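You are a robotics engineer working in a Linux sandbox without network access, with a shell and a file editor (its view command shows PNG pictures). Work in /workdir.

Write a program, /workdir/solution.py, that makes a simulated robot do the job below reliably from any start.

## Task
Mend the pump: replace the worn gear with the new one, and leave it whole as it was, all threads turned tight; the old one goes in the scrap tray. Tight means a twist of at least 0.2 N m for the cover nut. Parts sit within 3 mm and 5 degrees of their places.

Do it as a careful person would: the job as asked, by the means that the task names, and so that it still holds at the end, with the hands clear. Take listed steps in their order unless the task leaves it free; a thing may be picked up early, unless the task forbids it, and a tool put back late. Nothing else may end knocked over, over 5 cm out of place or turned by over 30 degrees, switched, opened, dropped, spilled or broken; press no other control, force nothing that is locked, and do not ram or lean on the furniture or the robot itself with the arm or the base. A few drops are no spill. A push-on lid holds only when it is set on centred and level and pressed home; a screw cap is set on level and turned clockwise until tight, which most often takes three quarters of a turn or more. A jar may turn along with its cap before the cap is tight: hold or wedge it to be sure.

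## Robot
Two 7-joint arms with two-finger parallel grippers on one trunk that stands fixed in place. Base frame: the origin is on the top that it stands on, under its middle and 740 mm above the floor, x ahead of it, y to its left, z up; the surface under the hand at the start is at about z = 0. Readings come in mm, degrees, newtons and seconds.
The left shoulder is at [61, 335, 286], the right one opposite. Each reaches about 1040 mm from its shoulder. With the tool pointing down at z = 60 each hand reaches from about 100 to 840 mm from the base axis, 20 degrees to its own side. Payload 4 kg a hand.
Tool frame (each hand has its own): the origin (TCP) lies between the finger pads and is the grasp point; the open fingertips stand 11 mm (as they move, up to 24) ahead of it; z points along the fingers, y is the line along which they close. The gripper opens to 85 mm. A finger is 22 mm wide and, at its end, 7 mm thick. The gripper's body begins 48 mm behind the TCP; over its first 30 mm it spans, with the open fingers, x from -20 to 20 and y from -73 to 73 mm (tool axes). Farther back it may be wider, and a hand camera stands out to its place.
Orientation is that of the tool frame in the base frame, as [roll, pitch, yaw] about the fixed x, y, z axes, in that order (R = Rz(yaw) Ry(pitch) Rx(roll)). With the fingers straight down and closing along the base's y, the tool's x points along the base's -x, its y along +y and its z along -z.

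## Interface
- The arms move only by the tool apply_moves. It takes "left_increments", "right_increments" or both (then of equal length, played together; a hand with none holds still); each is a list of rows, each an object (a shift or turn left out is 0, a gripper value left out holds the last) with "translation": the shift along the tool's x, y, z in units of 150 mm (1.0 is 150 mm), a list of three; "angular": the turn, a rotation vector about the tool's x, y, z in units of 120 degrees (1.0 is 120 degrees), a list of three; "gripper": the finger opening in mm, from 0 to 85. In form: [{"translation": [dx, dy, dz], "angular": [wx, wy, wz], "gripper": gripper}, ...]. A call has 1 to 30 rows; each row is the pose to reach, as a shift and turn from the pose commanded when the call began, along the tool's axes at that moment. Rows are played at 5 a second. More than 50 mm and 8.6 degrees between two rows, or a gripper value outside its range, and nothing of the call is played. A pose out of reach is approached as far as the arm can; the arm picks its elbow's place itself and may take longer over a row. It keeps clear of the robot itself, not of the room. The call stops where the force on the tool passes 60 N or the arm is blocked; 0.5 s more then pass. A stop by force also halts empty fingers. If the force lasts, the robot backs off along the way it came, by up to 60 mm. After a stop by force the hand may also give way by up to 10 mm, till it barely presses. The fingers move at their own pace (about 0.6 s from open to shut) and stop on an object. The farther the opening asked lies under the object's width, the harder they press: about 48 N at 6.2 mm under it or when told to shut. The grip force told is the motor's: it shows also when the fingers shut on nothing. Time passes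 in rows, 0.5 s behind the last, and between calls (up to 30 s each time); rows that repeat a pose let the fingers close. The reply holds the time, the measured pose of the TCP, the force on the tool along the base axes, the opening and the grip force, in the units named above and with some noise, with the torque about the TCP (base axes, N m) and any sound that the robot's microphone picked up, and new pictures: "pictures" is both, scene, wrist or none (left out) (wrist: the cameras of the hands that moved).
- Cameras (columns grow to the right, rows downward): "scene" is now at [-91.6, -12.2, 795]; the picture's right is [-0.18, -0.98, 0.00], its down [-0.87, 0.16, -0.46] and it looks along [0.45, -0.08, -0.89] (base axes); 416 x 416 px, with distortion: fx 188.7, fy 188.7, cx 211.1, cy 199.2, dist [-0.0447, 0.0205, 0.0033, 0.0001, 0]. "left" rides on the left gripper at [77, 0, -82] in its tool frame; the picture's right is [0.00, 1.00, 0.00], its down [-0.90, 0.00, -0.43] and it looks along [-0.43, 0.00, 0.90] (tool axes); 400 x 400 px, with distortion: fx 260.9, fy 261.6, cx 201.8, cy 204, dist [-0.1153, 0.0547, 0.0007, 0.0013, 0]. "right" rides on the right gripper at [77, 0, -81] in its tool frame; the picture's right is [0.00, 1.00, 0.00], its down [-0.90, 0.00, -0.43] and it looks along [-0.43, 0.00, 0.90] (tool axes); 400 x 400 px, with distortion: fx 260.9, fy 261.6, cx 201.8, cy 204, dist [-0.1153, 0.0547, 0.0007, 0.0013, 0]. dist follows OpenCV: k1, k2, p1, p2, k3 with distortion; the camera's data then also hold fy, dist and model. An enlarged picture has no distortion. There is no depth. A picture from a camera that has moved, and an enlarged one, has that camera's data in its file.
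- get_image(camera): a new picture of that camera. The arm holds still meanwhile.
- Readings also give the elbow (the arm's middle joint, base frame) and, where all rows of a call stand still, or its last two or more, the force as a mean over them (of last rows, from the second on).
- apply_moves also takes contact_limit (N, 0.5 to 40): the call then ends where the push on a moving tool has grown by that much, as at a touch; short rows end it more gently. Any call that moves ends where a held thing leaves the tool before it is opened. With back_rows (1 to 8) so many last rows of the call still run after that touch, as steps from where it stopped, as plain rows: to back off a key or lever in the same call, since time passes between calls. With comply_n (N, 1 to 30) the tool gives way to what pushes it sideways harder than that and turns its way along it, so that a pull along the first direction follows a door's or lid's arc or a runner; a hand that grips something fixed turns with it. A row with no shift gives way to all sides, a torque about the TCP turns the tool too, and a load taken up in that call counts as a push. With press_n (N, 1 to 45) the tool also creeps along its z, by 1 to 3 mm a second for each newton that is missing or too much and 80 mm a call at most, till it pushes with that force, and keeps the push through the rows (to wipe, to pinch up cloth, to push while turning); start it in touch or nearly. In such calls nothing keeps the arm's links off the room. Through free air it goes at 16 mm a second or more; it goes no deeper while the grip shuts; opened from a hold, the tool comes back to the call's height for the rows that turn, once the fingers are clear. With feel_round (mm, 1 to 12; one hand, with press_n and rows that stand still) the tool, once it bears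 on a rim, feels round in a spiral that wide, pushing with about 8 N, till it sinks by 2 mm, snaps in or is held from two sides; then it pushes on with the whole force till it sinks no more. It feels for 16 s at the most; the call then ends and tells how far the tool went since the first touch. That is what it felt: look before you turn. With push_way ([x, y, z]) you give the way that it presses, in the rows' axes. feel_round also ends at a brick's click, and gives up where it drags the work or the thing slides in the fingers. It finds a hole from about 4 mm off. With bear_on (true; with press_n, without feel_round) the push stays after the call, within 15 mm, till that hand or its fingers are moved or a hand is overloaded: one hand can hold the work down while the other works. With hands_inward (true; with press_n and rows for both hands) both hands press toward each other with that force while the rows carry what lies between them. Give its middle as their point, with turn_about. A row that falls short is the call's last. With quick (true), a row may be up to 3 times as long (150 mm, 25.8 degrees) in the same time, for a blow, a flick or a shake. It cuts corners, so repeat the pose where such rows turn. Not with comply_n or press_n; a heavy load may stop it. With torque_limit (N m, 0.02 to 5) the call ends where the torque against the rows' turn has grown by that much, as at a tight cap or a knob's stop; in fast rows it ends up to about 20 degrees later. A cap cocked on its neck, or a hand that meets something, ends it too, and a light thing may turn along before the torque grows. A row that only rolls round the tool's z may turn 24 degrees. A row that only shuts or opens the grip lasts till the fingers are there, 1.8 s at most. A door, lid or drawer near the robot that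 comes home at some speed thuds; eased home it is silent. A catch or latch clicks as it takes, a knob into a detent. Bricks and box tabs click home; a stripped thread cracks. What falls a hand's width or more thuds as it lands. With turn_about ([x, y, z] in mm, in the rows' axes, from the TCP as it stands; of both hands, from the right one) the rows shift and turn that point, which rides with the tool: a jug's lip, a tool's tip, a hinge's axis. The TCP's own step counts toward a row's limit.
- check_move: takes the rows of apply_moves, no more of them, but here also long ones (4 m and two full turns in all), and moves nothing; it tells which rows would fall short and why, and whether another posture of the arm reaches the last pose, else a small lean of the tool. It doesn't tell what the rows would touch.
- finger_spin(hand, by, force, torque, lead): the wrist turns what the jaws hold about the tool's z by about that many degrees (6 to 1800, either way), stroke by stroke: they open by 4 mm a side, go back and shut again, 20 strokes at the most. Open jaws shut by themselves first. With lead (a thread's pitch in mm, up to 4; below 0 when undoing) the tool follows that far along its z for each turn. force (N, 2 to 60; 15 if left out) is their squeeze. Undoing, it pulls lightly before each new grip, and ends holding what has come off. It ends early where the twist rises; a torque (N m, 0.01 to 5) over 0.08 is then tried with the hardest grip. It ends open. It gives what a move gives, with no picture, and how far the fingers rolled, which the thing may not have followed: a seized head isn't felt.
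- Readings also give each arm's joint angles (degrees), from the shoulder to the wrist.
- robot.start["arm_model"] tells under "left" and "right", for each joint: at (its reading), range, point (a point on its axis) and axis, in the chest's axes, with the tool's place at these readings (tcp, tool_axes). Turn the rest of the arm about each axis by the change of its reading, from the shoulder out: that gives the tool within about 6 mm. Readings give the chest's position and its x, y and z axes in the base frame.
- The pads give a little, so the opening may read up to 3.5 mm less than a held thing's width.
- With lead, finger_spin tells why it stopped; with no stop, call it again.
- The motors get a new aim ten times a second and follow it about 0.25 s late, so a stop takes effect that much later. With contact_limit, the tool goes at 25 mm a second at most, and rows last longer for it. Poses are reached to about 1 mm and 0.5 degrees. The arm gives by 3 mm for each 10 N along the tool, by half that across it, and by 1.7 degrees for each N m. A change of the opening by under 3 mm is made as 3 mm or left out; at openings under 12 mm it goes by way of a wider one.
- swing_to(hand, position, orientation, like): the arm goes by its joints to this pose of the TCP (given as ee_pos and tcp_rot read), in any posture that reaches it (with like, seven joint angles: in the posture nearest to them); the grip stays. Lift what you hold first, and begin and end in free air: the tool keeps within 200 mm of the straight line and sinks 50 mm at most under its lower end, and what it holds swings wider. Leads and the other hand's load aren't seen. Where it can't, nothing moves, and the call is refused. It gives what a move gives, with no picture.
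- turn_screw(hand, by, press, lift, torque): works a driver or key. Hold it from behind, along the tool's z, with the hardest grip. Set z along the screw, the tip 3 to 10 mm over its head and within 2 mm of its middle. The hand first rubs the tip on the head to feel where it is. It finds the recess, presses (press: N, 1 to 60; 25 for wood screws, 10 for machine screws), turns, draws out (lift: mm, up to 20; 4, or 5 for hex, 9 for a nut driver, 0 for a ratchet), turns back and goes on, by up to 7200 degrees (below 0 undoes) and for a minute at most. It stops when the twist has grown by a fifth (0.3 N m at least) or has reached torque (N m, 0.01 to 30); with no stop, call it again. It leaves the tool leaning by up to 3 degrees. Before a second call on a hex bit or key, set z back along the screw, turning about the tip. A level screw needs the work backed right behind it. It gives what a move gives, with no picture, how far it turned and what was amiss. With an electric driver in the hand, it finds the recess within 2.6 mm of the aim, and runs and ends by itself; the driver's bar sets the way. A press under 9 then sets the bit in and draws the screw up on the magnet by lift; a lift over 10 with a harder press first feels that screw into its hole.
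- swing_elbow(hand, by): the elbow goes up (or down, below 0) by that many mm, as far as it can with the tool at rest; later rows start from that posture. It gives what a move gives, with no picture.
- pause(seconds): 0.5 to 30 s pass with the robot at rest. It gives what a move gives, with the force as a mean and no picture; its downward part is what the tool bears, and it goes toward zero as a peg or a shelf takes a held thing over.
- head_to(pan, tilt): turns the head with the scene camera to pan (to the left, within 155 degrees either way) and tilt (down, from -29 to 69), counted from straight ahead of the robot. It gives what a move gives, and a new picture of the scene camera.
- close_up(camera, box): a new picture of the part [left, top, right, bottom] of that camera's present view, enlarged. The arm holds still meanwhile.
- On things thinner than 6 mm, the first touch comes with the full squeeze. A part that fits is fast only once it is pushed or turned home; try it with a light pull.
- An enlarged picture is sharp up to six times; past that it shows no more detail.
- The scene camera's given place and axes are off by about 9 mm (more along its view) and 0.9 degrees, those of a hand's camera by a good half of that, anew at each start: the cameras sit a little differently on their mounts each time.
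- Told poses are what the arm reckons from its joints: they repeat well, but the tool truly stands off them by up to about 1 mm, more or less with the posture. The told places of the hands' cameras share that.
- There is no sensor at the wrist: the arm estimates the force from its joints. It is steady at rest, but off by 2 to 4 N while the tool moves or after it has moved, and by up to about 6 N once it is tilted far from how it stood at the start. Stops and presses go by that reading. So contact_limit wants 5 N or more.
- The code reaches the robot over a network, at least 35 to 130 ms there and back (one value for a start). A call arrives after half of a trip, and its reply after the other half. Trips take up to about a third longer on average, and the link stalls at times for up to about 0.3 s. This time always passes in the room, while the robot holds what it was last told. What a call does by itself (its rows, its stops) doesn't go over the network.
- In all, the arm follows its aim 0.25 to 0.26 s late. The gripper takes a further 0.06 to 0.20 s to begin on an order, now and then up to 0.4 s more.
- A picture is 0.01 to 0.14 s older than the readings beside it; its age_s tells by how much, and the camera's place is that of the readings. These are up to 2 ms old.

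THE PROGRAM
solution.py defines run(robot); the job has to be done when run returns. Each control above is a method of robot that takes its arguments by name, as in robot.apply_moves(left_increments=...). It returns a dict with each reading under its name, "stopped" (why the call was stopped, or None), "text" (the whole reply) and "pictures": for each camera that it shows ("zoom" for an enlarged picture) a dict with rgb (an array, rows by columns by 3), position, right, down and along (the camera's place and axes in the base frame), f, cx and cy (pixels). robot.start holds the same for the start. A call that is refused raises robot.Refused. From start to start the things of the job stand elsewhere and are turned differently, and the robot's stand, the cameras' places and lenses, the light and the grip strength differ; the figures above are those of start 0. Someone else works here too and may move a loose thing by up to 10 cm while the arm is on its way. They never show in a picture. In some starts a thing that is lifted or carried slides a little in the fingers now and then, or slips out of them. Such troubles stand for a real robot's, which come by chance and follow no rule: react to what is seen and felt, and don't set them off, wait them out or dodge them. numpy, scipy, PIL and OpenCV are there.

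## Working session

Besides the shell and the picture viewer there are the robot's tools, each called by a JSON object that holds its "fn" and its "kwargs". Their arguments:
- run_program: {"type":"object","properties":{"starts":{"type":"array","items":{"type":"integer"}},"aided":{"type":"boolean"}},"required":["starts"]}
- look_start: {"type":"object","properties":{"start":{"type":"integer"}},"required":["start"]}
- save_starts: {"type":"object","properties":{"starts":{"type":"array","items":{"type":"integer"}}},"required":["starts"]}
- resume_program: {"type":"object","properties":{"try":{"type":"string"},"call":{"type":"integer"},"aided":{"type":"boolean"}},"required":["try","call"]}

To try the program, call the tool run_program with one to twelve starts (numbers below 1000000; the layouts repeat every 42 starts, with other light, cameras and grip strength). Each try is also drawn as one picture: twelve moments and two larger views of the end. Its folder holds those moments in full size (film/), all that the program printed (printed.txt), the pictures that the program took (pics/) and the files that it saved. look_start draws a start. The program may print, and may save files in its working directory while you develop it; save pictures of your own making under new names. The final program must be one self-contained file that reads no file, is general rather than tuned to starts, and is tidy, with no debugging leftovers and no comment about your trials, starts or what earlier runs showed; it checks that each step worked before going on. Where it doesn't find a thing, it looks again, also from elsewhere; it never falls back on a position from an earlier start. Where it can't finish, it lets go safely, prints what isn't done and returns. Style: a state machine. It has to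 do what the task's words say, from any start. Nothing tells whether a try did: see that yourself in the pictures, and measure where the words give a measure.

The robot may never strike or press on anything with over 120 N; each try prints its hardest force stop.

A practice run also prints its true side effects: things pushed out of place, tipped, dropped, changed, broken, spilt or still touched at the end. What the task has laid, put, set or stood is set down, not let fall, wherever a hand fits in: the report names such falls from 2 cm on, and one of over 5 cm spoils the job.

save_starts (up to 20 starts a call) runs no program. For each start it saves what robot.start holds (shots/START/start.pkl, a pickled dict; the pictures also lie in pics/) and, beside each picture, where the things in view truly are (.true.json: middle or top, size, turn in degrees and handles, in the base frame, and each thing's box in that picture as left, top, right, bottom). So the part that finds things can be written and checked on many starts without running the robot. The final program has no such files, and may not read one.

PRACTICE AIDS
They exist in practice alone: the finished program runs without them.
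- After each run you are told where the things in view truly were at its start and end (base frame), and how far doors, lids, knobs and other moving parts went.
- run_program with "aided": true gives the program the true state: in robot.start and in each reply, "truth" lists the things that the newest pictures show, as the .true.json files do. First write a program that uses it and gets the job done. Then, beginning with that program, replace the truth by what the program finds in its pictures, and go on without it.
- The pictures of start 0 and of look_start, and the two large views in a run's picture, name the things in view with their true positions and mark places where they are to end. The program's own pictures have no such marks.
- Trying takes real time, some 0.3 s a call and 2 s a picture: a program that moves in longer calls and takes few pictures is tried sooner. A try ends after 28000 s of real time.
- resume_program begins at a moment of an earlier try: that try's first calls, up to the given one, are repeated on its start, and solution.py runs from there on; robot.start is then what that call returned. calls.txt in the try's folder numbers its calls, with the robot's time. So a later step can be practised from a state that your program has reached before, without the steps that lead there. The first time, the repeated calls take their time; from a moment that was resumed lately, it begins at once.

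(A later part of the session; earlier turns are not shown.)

```bash
cd /workdir; python dev/proof.py /tmp/p.png 053 267374:213,90,-90,203,-250 702370:213,-10,-90,203,-350 538949:510,-87,0,852,-97 255873:510,-87,0,851,-97 460416:263,140,-90,253,-200 446642:263,90,-90,253,-250 165623:213,40,-90,203,-300 124171:510,-87,0,852,-97 762488:213,-10,-90,203,-350 362523:213,-10,-90,203,-350 739099:263,140,-90,253,-200 650564:213,-10,-90,203,-350
```

```text
(no output)
```

View /tmp/p.png

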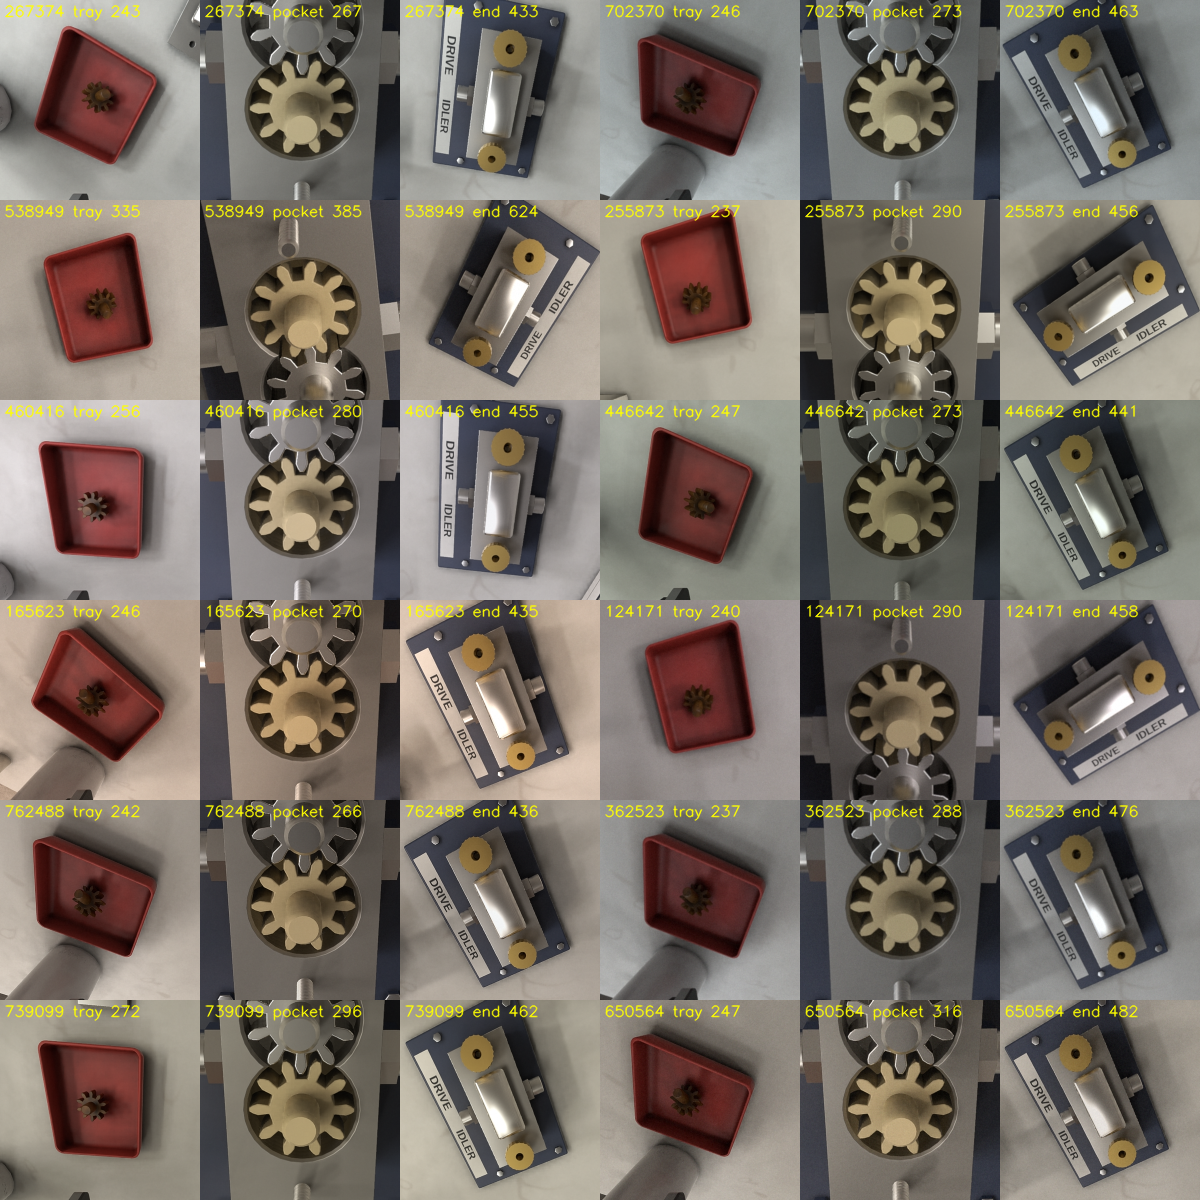

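{"fn": "run_program", "kwargs": {"starts": [286299,314692,268034,103144,115621,279632,963772,775042,606500,823506,973449,745665]}}

```text
start 286299: the program ran to its end; ended at 758 s after 452 calls; force stops 0; side effects: none; picture: runs/054_start286299/film.png
truly, at the start (base frame, mm): new gear middle [228.0, 203.0, 22.0], turned 104.0 degrees; pump cover middle [213.0, -60.0, 62.0], turned -90.0 degrees; cover nut middle [213.0, -14.0, 73.0], turned -90.0 degrees; cover nut middle [213.0, -106.0, 73.0], turned -90.0 degrees; scrap tray top [203.0, -400.0, 4.0], turned -90.0 degrees; leaflet middle [509.0, -54.0, 133.0], turned -72.0 degrees; scrap tray middle [203.0, -400.0, 15.0], turned -90.0 degrees
truly, at the end (base frame, mm): pump cover middle [213.0, -59.0, 62.0], turned -90.0 degrees; cover nut middle [213.0, -14.0, 73.0], turned -39.0 degrees; cover nut middle [213.0, -106.0, 73.0], turned 28.0 degrees; worn gear middle [210.0, -398.0, 23.0], turned -126.0 degrees; scrap tray top [203.0, -400.0, 4.0], turned -90.0 degrees; leaflet middle [509.0, -54.0, 133.0], turned -72.0 degrees; scrap tray middle [203.0, -400.0, 15.0], turned -90.0 degrees; long roller middle [-27.0, -320.0, 23.0], turned -98.0 degrees
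Setback while laying the cover nuts aside: the cover nut left the fingers.
Setback while putting the cover nuts on: the cover nut left the fingers.
The pump is mended.

start 314692: the program ran to its end; ended at 694 s after 404 calls; force stops 0; side effects: none; picture: runs/054_start314692/film.png
truly, at the start (base frame, mm): new gear middle [303.0, 211.0, 22.0], turned -105.0 degrees; pump cover middle [213.0, 40.0, 62.0], turned -90.0 degrees; cover nut middle [213.0, 86.0, 73.0], turned -90.0 degrees; cover nut middle [213.0, -6.0, 73.0], turned -90.0 degrees; scrap tray top [203.0, -300.0, 4.0], turned -90.0 degrees; leaflet middle [568.0, 136.0, 133.0], turned -83.0 degrees; scrap tray middle [203.0, -300.0, 15.0], turned -90.0 degrees
truly, at the end (base frame, mm): new gear middle [213.0, 25.0, 47.0], turned -180.0 degrees; pump cover middle [213.0, 41.0, 62.0], turned -90.0 degrees; cover nut middle [213.0, 86.0, 73.0], turned 58.0 degrees; cover nut middle [213.0, -6.0, 73.0], turned 77.0 degrees; worn gear middle [205.0, -285.0, 23.0], turned -117.0 degrees; scrap tray top [203.0, -300.0, 4.0], turned -90.0 degrees; leaflet middle [568.0, 136.0, 133.0], turned -83.0 degrees; scrap tray middle [203.0, -300.0, 15.0], turned -90.0 degrees; long roller middle [-27.0, -220.0, 23.0], turned -98.0 degrees
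Setback while putting the worn gear into the scrap tray: the tray is no longer where it was.
The pump is mended.

start 268034: the program ran to its end; ended at 769 s after 493 calls; force stops 0; side effects: none; picture: runs/054_start268034/film.png
truly, at the start (base frame, mm): new gear middle [148.0, 72.0, 22.0], turned -103.0 degrees; pump cover middle [263.0, 140.0, 62.0], turned -90.0 degrees; cover nut middle [263.0, 186.0, 73.0], turned -90.0 degrees; cover nut middle [263.0, 94.0, 73.0], turned -90.0 degrees; scrap tray top [253.0, -200.0, 4.0], turned -90.0 degrees; leaflet middle [559.0, 144.0, 133.0], turned -93.0 degrees; scrap tray middle [253.0, -200.0, 15.0], turned -90.0 degrees; gear holder middle [228.0, 470.0, 9.0], turned -90.0 degrees
truly, at the end (base frame, mm): pump cover middle [263.0, 141.0, 62.0], turned -90.0 degrees; cover nut middle [263.0, 186.0, 73.0], turned 62.0 degrees; cover nut middle [263.0, 94.0, 73.0], turned 76.0 degrees; worn gear middle [249.0, -203.0, 26.0], turned -106.0 degrees; scrap tray top [253.0, -200.0, 4.0], turned -90.0 degrees; leaflet middle [559.0, 144.0, 133.0], turned -93.0 degrees; scrap tray middle [253.0, -200.0, 15.0], turned -90.0 degrees; long roller middle [23.0, -120.0, 23.0], turned -98.0 degrees; gear holder middle [228.0, 470.0, 9.0], turned -90.0 degrees
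Setback while putting the new gear in: the new gear left the fingers.
The pump is mended.

start 103144: the program ran to its end; ended at 701 s after 405 calls; force stops 0; side effects: none; picture: runs/054_start103144/film.png
truly, at the start (base frame, mm): new gear middle [280.0, -45.0, 22.0], turned -138.0 degrees; pump cover middle [510.0, -87.0, 62.0], turned 0.0 degrees; cover nut middle [464.0, -87.0, 73.0], turned 0.0 degrees; cover nut middle [556.0, -87.0, 73.0], turned 0.0 degrees; scrap tray top [850.0, -97.0, 4.0], turned 0.0 degrees; leaflet middle [500.0, 194.0, 133.0], turned -20.0 degrees; long roller middle [770.0, -327.0, 23.0], turned -8.0 degrees
truly, at the end (base frame, mm): new gear middle [526.0, -87.0, 47.0], turned 126.0 degrees; pump cover middle [511.0, -87.0, 62.0], turned 0.0 degrees; cover nut middle [464.0, -87.0, 73.0], turned 135.0 degrees; cover nut middle [556.0, -87.0, 73.0], turned 54.0 degrees; scrap tray top [851.0, -97.0, 4.0], turned 0.0 degrees; leaflet middle [500.0, 194.0, 133.0], turned -20.0 degrees; gear holder middle [180.0, -122.0, 9.0], turned 0.0 degrees
Setback while putting the cover on: the fingers shut at 0 mm, not at 28 mm.
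The pump is mended.

start 115621: the program ran to its end; ended at 724 s after 427 calls; force stops 0; side effects: none; picture: runs/054_start115621/film.png
truly, at the start (base frame, mm): new gear middle [103.0, 188.0, 22.0], turned -81.0 degrees; pump cover middle [263.0, 140.0, 62.0], turned -90.0 degrees; cover nut middle [263.0, 186.0, 73.0], turned -90.0 degrees; cover nut middle [263.0, 94.0, 73.0], turned -90.0 degrees; scrap tray top [253.0, -200.0, 4.0], turned -90.0 degrees; leaflet middle [542.0, 106.0, 133.0], turned -106.0 degrees; scrap tray middle [253.0, -200.0, 15.0], turned -90.0 degrees; gear holder middle [228.0, 470.0, 9.0], turned -90.0 degrees
truly, at the end (base frame, mm): pump cover middle [263.0, 141.0, 62.0], turned -90.0 degrees; cover nut middle [263.0, 186.0, 73.0], turned 57.0 degrees; cover nut middle [263.0, 94.0, 73.0], turned 123.0 degrees; worn gear middle [250.0, -203.0, 26.0], turned -98.0 degrees; scrap tray top [253.0, -200.0, 4.0], turned -90.0 degrees; leaflet middle [542.0, 106.0, 133.0], turned -106.0 degrees; scrap tray middle [253.0, -200.0, 15.0], turned -90.0 degrees; long roller middle [23.0, -120.0, 23.0], turned -98.0 degrees; gear holder middle [228.0, 470.0, 9.0], turned -90.0 degrees
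Setback while undoing the cover nuts: the cover nut left the fingers.
The pump is mended.

start 279632: the program ran to its end; ended at 798 s after 473 calls; force stops 0; side effects: none; picture: runs/054_start279632/film.png
truly, at the start (base frame, mm): new gear middle [219.0, -238.0, 22.0], turned -58.0 degrees; pump cover middle [510.0, -87.0, 62.0], turned 0.0 degrees; cover nut middle [464.0, -87.0, 73.0], turned 0.0 degrees; cover nut middle [556.0, -87.0, 73.0], turned 0.0 degrees; scrap tray top [850.0, -97.0, 4.0], turned 0.0 degrees; leaflet middle [621.0, 177.0, 133.0], turned -7.0 degrees; gear holder middle [180.0, -122.0, 9.0], turned 0.0 degrees
truly, at the end (base frame, mm): new gear middle [526.0, -87.0, 47.0], turned -90.0 degrees; pump cover middle [511.0, -87.0, 62.0], turned 0.0 degrees; cover nut middle [464.0, -87.0, 73.0], turned 135.0 degrees; cover nut middle [556.0, -87.0, 73.0], turned 1.0 degrees; worn gear middle [849.0, -98.0, 23.0], turned -6.0 degrees; scrap tray top [851.0, -97.0, 4.0], turned 0.0 degrees; leaflet middle [621.0, 177.0, 133.0], turned -7.0 degrees; long roller middle [770.0, -327.0, 23.0], turned -8.0 degrees; scrap tray middle [851.0, -97.0, 15.0], turned 0.0 degrees
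Setback while putting the new gear in: the fingers shut at 0 mm, not at 12 mm.
The pump is mended.

start 963772: the program ran to its end; ended at 953 s after 626 calls; force stops 0; side effects: none; picture: runs/054_start963772/film.png
truly, at the start (base frame, mm): new gear middle [177.0, 319.0, 22.0], turned -95.0 degrees; pump cover middle [213.0, 90.0, 62.0], turned -90.0 degrees; cover nut middle [213.0, 136.0, 73.0], turned -90.0 degrees; cover nut middle [213.0, 44.0, 73.0], turned -90.0 degrees; scrap tray top [203.0, -250.0, 4.0], turned -90.0 degrees; leaflet middle [518.0, 28.0, 133.0], turned -85.0 degrees; scrap tray middle [203.0, -250.0, 15.0], turned -90.0 degrees; gear holder middle [178.0, 420.0, 9.0], turned -90.0 degrees
truly, at the end (base frame, mm): pump cover middle [213.0, 91.0, 62.0], turned -90.0 degrees; cover nut middle [213.0, 136.0, 73.0], turned 113.0 degrees; cover nut middle [213.0, 44.0, 73.0], turned 79.0 degrees; worn gear middle [207.0, -239.0, 23.0], turned -98.0 degrees; scrap tray top [203.0, -250.0, 4.0], turned -90.0 degrees; leaflet middle [518.0, 28.0, 133.0], turned -85.0 degrees; scrap tray middle [203.0, -250.0, 15.0], turned -90.0 degrees; long roller middle [-27.0, -170.0, 23.0], turned -98.0 degrees
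Setback while putting the new gear in: the fingers shut at 0 mm, not at 12 mm.
Setback while putting the cover nuts on: the cover nut left the fingers.
The pump is mended.

start 775042: the program ran to its end; ended at 829 s after 533 calls; force stops 0; side effects: none; picture: runs/054_start775042/film.png
truly, at the start (base frame, mm): new gear middle [212.0, 255.0, 22.0], turned -129.0 degrees; pump cover middle [213.0, 90.0, 62.0], turned -90.0 degrees; cover nut middle [213.0, 136.0, 73.0], turned -90.0 degrees; cover nut middle [213.0, 44.0, 73.0], turned -90.0 degrees; scrap tray top [203.0, -250.0, 4.0], turned -90.0 degrees; leaflet middle [564.0, 138.0, 133.0], turned -103.0 degrees; scrap tray middle [203.0, -250.0, 15.0], turned -90.0 degrees; gear holder middle [178.0, 420.0, 9.0], turned -90.0 degrees
truly, at the end (base frame, mm): pump cover middle [213.0, 90.0, 62.0], turned -90.0 degrees; cover nut middle [213.0, 136.0, 73.0], turned -144.0 degrees; cover nut middle [213.0, 44.0, 73.0], turned 83.0 degrees; worn gear middle [203.0, -241.0, 23.0], turned -100.0 degrees; scrap tray top [203.0, -250.0, 4.0], turned -90.0 degrees; leaflet middle [564.0, 138.0, 133.0], turned -103.0 degrees; scrap tray middle [203.0, -250.0, 15.0], turned -90.0 degrees; long roller middle [-27.0, -170.0, 23.0], turned -98.0 degrees
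Setback while putting the cover nuts on: the cover nut left the fingers.
Setback while putting the cover nuts on: the fingers shut at 0 mm, not at 15 mm.
The pump is mended.

start 606500: the program ran to its end; ended at 656 s after 388 calls; force stops 0; side effects: none; picture: runs/054_start606500/film.png
truly, at the start (base frame, mm): new gear middle [184.0, 139.0, 22.0], turned -109.0 degrees; pump cover middle [213.0, -10.0, 62.0], turned -90.0 degrees; cover nut middle [213.0, 36.0, 73.0], turned -90.0 degrees; cover nut middle [213.0, -56.0, 73.0], turned -90.0 degrees; scrap tray top [203.0, -350.0, 4.0], turned -90.0 degrees; leaflet middle [565.0, 26.0, 133.0], turned -82.0 degrees; scrap tray middle [203.0, -350.0, 15.0], turned -90.0 degrees
truly, at the end (base frame, mm): new gear middle [213.0, -25.0, 47.0], turned -144.0 degrees; pump cover middle [213.0, -9.0, 62.0], turned -90.0 degrees; cover nut middle [213.0, 36.0, 73.0], turned 53.0 degrees; cover nut middle [213.0, -56.0, 73.0], turned 99.0 degrees; worn gear middle [209.0, -344.0, 23.0], turned -134.0 degrees; scrap tray top [203.0, -350.0, 4.0], turned -90.0 degrees; long roller middle [-27.0, -270.0, 23.0], turned -98.0 degrees; scrap tray middle [203.0, -350.0, 15.0], turned -90.0 degrees; leaflet middle [565.0, 26.0, 133.0], turned -82.0 degrees
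The pump is mended.

start 823506: the program ran to its end; ended at 721 s after 440 calls; force stops 0; side effects: none; picture: runs/054_start823506/film.png
truly, at the start (base frame, mm): new gear middle [115.0, 159.0, 22.0], turned 58.0 degrees; pump cover middle [263.0, 140.0, 62.0], turned -90.0 degrees; cover nut middle [263.0, 186.0, 73.0], turned -90.0 degrees; cover nut middle [263.0, 94.0, 73.0], turned -90.0 degrees; scrap tray top [253.0, -200.0, 4.0], turned -90.0 degrees; leaflet middle [533.0, 181.0, 133.0], turned -107.0 degrees; scrap tray middle [253.0, -200.0, 15.0], turned -90.0 degrees; gear holder middle [228.0, 470.0, 9.0], turned -90.0 degrees
truly, at the end (base frame, mm): pump cover middle [264.0, 140.0, 62.0], turned -90.0 degrees; cover nut middle [263.0, 186.0, 73.0], turned 55.0 degrees; cover nut middle [263.0, 94.0, 73.0], turned 92.0 degrees; worn gear middle [264.0, -202.0, 26.0], turned -101.0 degrees; scrap tray top [253.0, -200.0, 4.0], turned -90.0 degrees; leaflet middle [533.0, 181.0, 133.0], turned -107.0 degrees; long roller middle [23.0, -120.0, 23.0], turned -98.0 degrees; scrap tray middle [253.0, -200.0, 15.0], turned -90.0 degrees; gear holder middle [228.0, 470.0, 9.0], turned -90.0 degrees
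Setback while putting the new gear in: the fingers shut at 0 mm, not at 12 mm.
The pump is mended.

start 973449: the program ran to its end; ended at 663 s after 390 calls; force stops 0; side effects: none; picture: runs/054_start973449/film.png
truly, at the start (base frame, mm): new gear middle [185.0, 362.0, 22.0], turned 163.0 degrees; pump cover middle [263.0, 140.0, 62.0], turned -90.0 degrees; cover nut middle [263.0, 186.0, 73.0], turned -90.0 degrees; cover nut middle [263.0, 94.0, 73.0], turned -90.0 degrees; scrap tray top [253.0, -200.0, 4.0], turned -90.0 degrees; leaflet middle [617.0, 140.0, 133.0], turned -82.0 degrees; scrap tray middle [253.0, -200.0, 15.0], turned -90.0 degrees; gear holder middle [228.0, 470.0, 9.0], turned -90.0 degrees
truly, at the end (base frame, mm): new gear middle [263.0, 125.0, 47.0], turned -180.0 degrees; pump cover middle [263.0, 140.0, 62.0], turned -90.0 degrees; cover nut middle [263.0, 186.0, 73.0], turned 57.0 degrees; cover nut middle [263.0, 94.0, 73.0], turned 111.0 degrees; worn gear middle [250.0, -195.0, 26.0], turned -96.0 degrees; scrap tray top [253.0, -200.0, 4.0], turned -90.0 degrees; leaflet middle [617.0, 140.0, 133.0], turned -82.0 degrees; gear holder middle [228.0, 470.0, 9.0], turned -90.0 degrees; scrap tray middle [253.0, -200.0, 15.0], turned -90.0 degrees; long roller middle [23.0, -120.0, 23.0], turned -98.0 degrees
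The pump is mended.

start 745665: the program ran to its end; ended at 721 s after 409 calls; force stops 0; side effects: none; picture: runs/054_start745665/film.png
truly, at the start (base frame, mm): new gear middle [77.0, -212.0, 22.0], turned -35.0 degrees; pump cover middle [510.0, -87.0, 62.0], turned 0.0 degrees; cover nut middle [464.0, -87.0, 73.0], turned 0.0 degrees; cover nut middle [556.0, -87.0, 73.0], turned 0.0 degrees; scrap tray top [850.0, -97.0, 4.0], turned 0.0 degrees; leaflet middle [415.0, 249.0, 133.0], turned -11.0 degrees
truly, at the end (base frame, mm): pump cover middle [511.0, -87.0, 62.0], turned 0.0 degrees; cover nut middle [464.0, -87.0, 73.0], turned 138.0 degrees; cover nut middle [556.0, -87.0, 73.0], turned 97.0 degrees; scrap tray top [850.0, -97.0, 4.0], turned 0.0 degrees; leaflet middle [415.0, 249.0, 133.0], turned -11.0 degrees; gear holder middle [180.0, -122.0, 9.0], turned 0.0 degrees
The pump is mended.
```

```bash
cd /workdir; python dev/proof.py /tmp/p.png 054 286299:213,-60,-90,203,-400 314692:213,40,-90,203,-300 268034:263,140,-90,253,-200 103144:510,-87,0,851,-97 115621:263,140,-90,253,-200 279632:510,-87,0,851,-97 963772:213,90,-90,203,-250 775042:213,90,-90,203,-250 606500:213,-10,-90,203,-350 823506:263,140,-90,253,-200 973449:263,140,-90,253,-200 745665:510,-87,0,850,-97
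echo "tries with a slip: $(grep -l 'left the fingers' runs/05[1-4]_start*/printed.txt | wc -l); slips: $(cat runs/05[1-4]_start*/printed.txt | grep -c 'left the fingers'); empty grasps: $(cat runs/05[1-4]_start*/printed.txt | grep -c 'shut at 0'); mended: $(grep -l 'is mended' runs/05[1-4]_start*/printed.txt | wc -l)"
cat runs/05[1-4]_start*/printed.txt | grep Setback | sed 's/.*: //' | grep -v "left the fingers\|shut at 0" | sort | uniq -c
cmp solution.py /tmp/final_051.py && echo same; for d in runs/05[1-4]_start*; do cmp -s $d/solution.py solution.py || echo differs $d; done
grep -n "open(\|pickle\|truth\|DEV\|TODO\|imwrite\|print(" solution.py; sed -n 1,40p solution.py; grep -n "#" solution.py | grep -v "# ---" | cut -c1-150
```

```text
tries with a slip: 18; slips: 27; empty grasps: 19; mended: 48
      3 no hand can take the cover nut.
      1 the cover does not come off.
      1 the cover nut does not come off.
      3 the cover nut is no longer where it was.
      1 the fingers met something on the way to the new gear.
      1 the tray is no longer where it was.
same
1969:                print(f"Setback while {state.value}: {setback}.")
1974:        print("The pump is mended.")
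1982:        print("Not done:", "; ".join(left.value for left in states[states.index(state):-1]) + ".")
"""Mends a gear pump.

A state machine (Job) undoes the two cover nuts, lifts the cover, puts the worn gear into the
scrap tray, meshes the new one, and closes and tightens the pump again. Things are found by
their colours and measured by fitting their shapes to the edges in the hand cameras' pictures.
Every step is checked; after a setback the hands are emptied and the state is entered anew.
"""

import collections
import contextlib
import enum
import functools
import itertools
from dataclasses import dataclass, replace
from typing import Callable, Optional

import cv2
import numpy as np
from scipy.optimize import least_squares
from scipy.spatial.transform import Rotation

# ---------------------------------------------------------------------------
# Geometry. Lengths are in mm, angles in degrees; a pose is a 4 x 4 matrix.
# ---------------------------------------------------------------------------

UP = np.array([0.0, 0.0, 1.0])


def norm(v):
    return float(np.linalg.norm(v))


def wrap(angle, period=360.0):
    return (angle + period / 2) % period - period / 2


def bearing(v):
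    return float(np.degrees(np.arctan2(v[1], v[0])))


23:# Geometry. Lengths are in mm, angles in degrees; a pose is a 4 x 4 matrix.
226:# Shapes. Each stands on z = 0; the pump's x runs through its studs.
364:# Pictures
571:# Finding things in pictures
575:DEPTH_ERROR = 7.0                                   # how deep in the table a thing may seem to be
576:SWAY = (0.6, 0.6, 0.3)                              # how far two views of one thing may disagree
577:SIGHT_SPREAD = (0.5, 0.5, 0.75, 0.15, 0.15, 0.15)   # how far the pump's pose from one view may be off
578:MOUNT_SPREAD = (4.0, 4.0, 8.0, 0.3, 0.3, 0.3)       # how far a hand's camera may sit off its told place
839:# The robot
1109:# The loose things and the ways to grasp them
1118:    aside: float = 0.0                  # how far off the thing's axis it lies
1119:    spin: float = 0.0                   # how far the fingers' line is turned from the thing's y
1120:    cost: float = 0.0                   # how much less it is liked than the others
1128:    body: Shape                         # a simpler solid, for silhouettes and clearances
1129:    tint: Optional[Callable]            # its colour, if it has a telling one
1130:    radius: float                       # of a ball that holds it
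1131:    symmetry: float                     # it looks the same after a turn by this angle
1132:    straight: Optional[Grip] = None     # from above its top; the height is the TCP's
1133:    waists: tuple = ()                  # grips that may come from any side; the first is at its widest
1134:    seats: tuple = ()                   # the poses at which it may sit on the pump
1135:    rests: tuple = (0,)                 # the tilts at which it may be let go on the table
1136:    room: tuple = (45, 45)              # half the table that it wants when set aside
1137:    slack: float = 0.6                  # how far its edges may lie from those of its shape
1138:    stray: float = 620.0                # how far from its last place it is sought
1139:    spins: tuple = (0,)                 # the turns of a guessed pose from which a fit is begun
1265:# The bench: what is known of it, and the skills of looking, taking and putting
1269:POOR_FIT, GOOD_FIT, SURE_FIT = 0.45, 0.6, 0.7   # shares of a shape's edges that are found
1270:TOUCH, PUSH = 7.0, 12.0                         # forces in N at which a feeling move ends
1271:OVER_PUMP, LOW_LEVEL = 104.0, 15.0              # heights: to carry a thing over the pump; of one on the table
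1297:    # What stands where
1325:    # Moving
1339:        with contextlib.suppress(Setback):      # whatever moves next checks its own way
1419:    # Looking
1559:    # Finding
1739:    # Taking and putting
1834:        self.leaflet_doubt /= 2                 # the room kept round the leaflet may be all that is in the way
1867:    # Fitting
1928:# The job
1950:TIGHT_TORQUES = (0.45, 0.45, 0.38, 0.32)    # N m; the later ones are for fingers that slip, all well over 0.2
1968:            except (Setback, ValueError) as setback:    # the latter from a picture that gives no solution
2004:    # Seats
2019:    # Getting to know the bench
2060:    # Opening the pump
2167:    # Changing the gear
2184:            self.tray_misses[arm] += 2 if upright else 1    # no grasp does better than that of an upright gear
2208:    # Closing the pump
```

View /tmp/p.png

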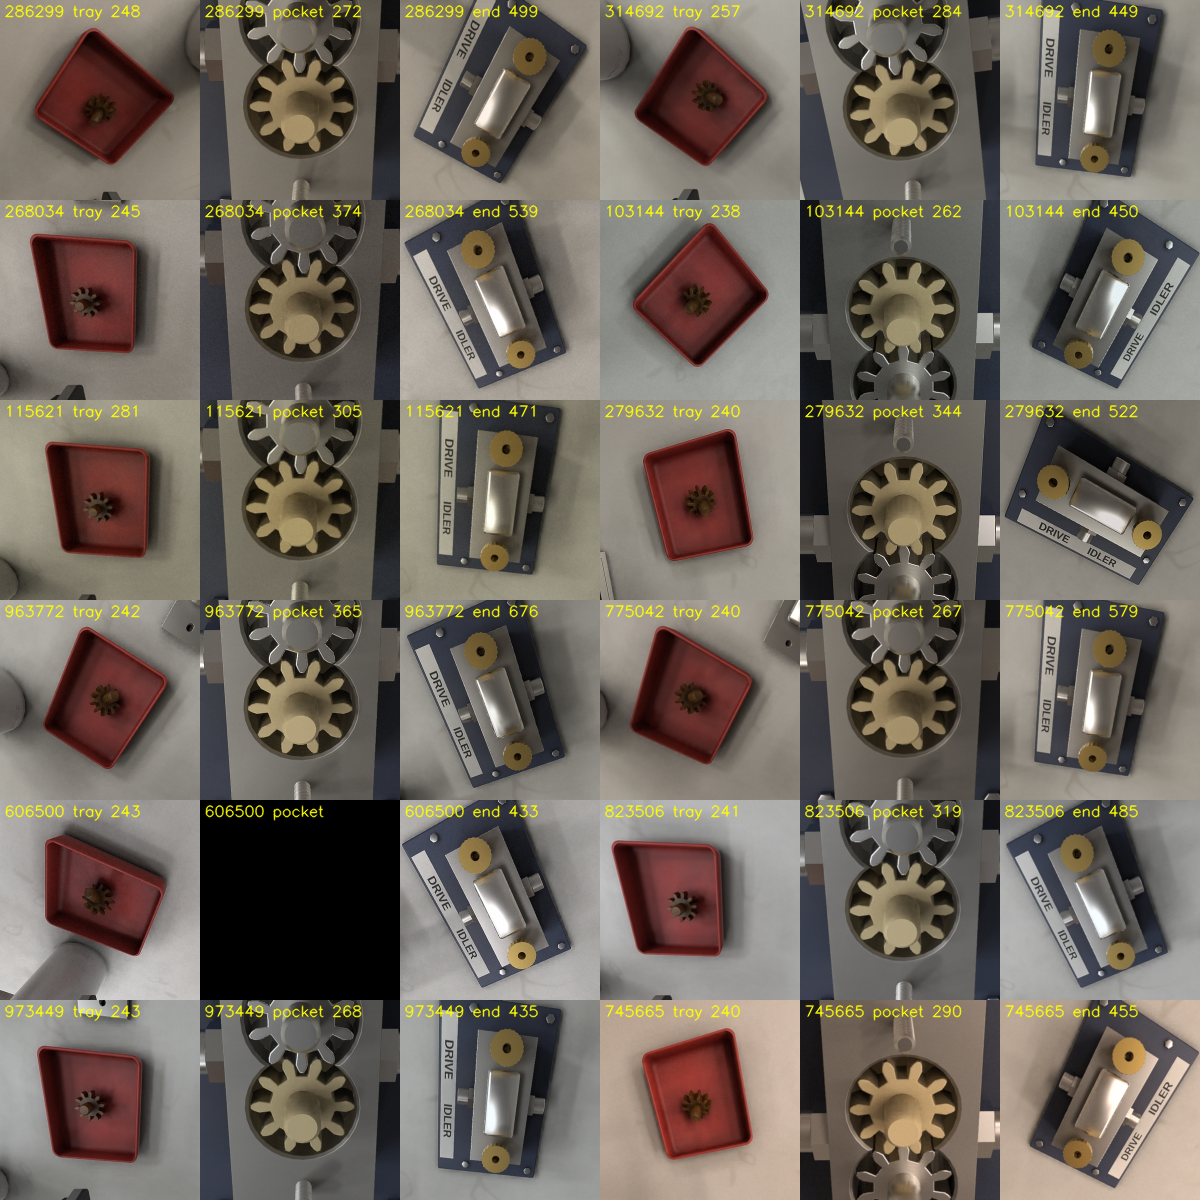

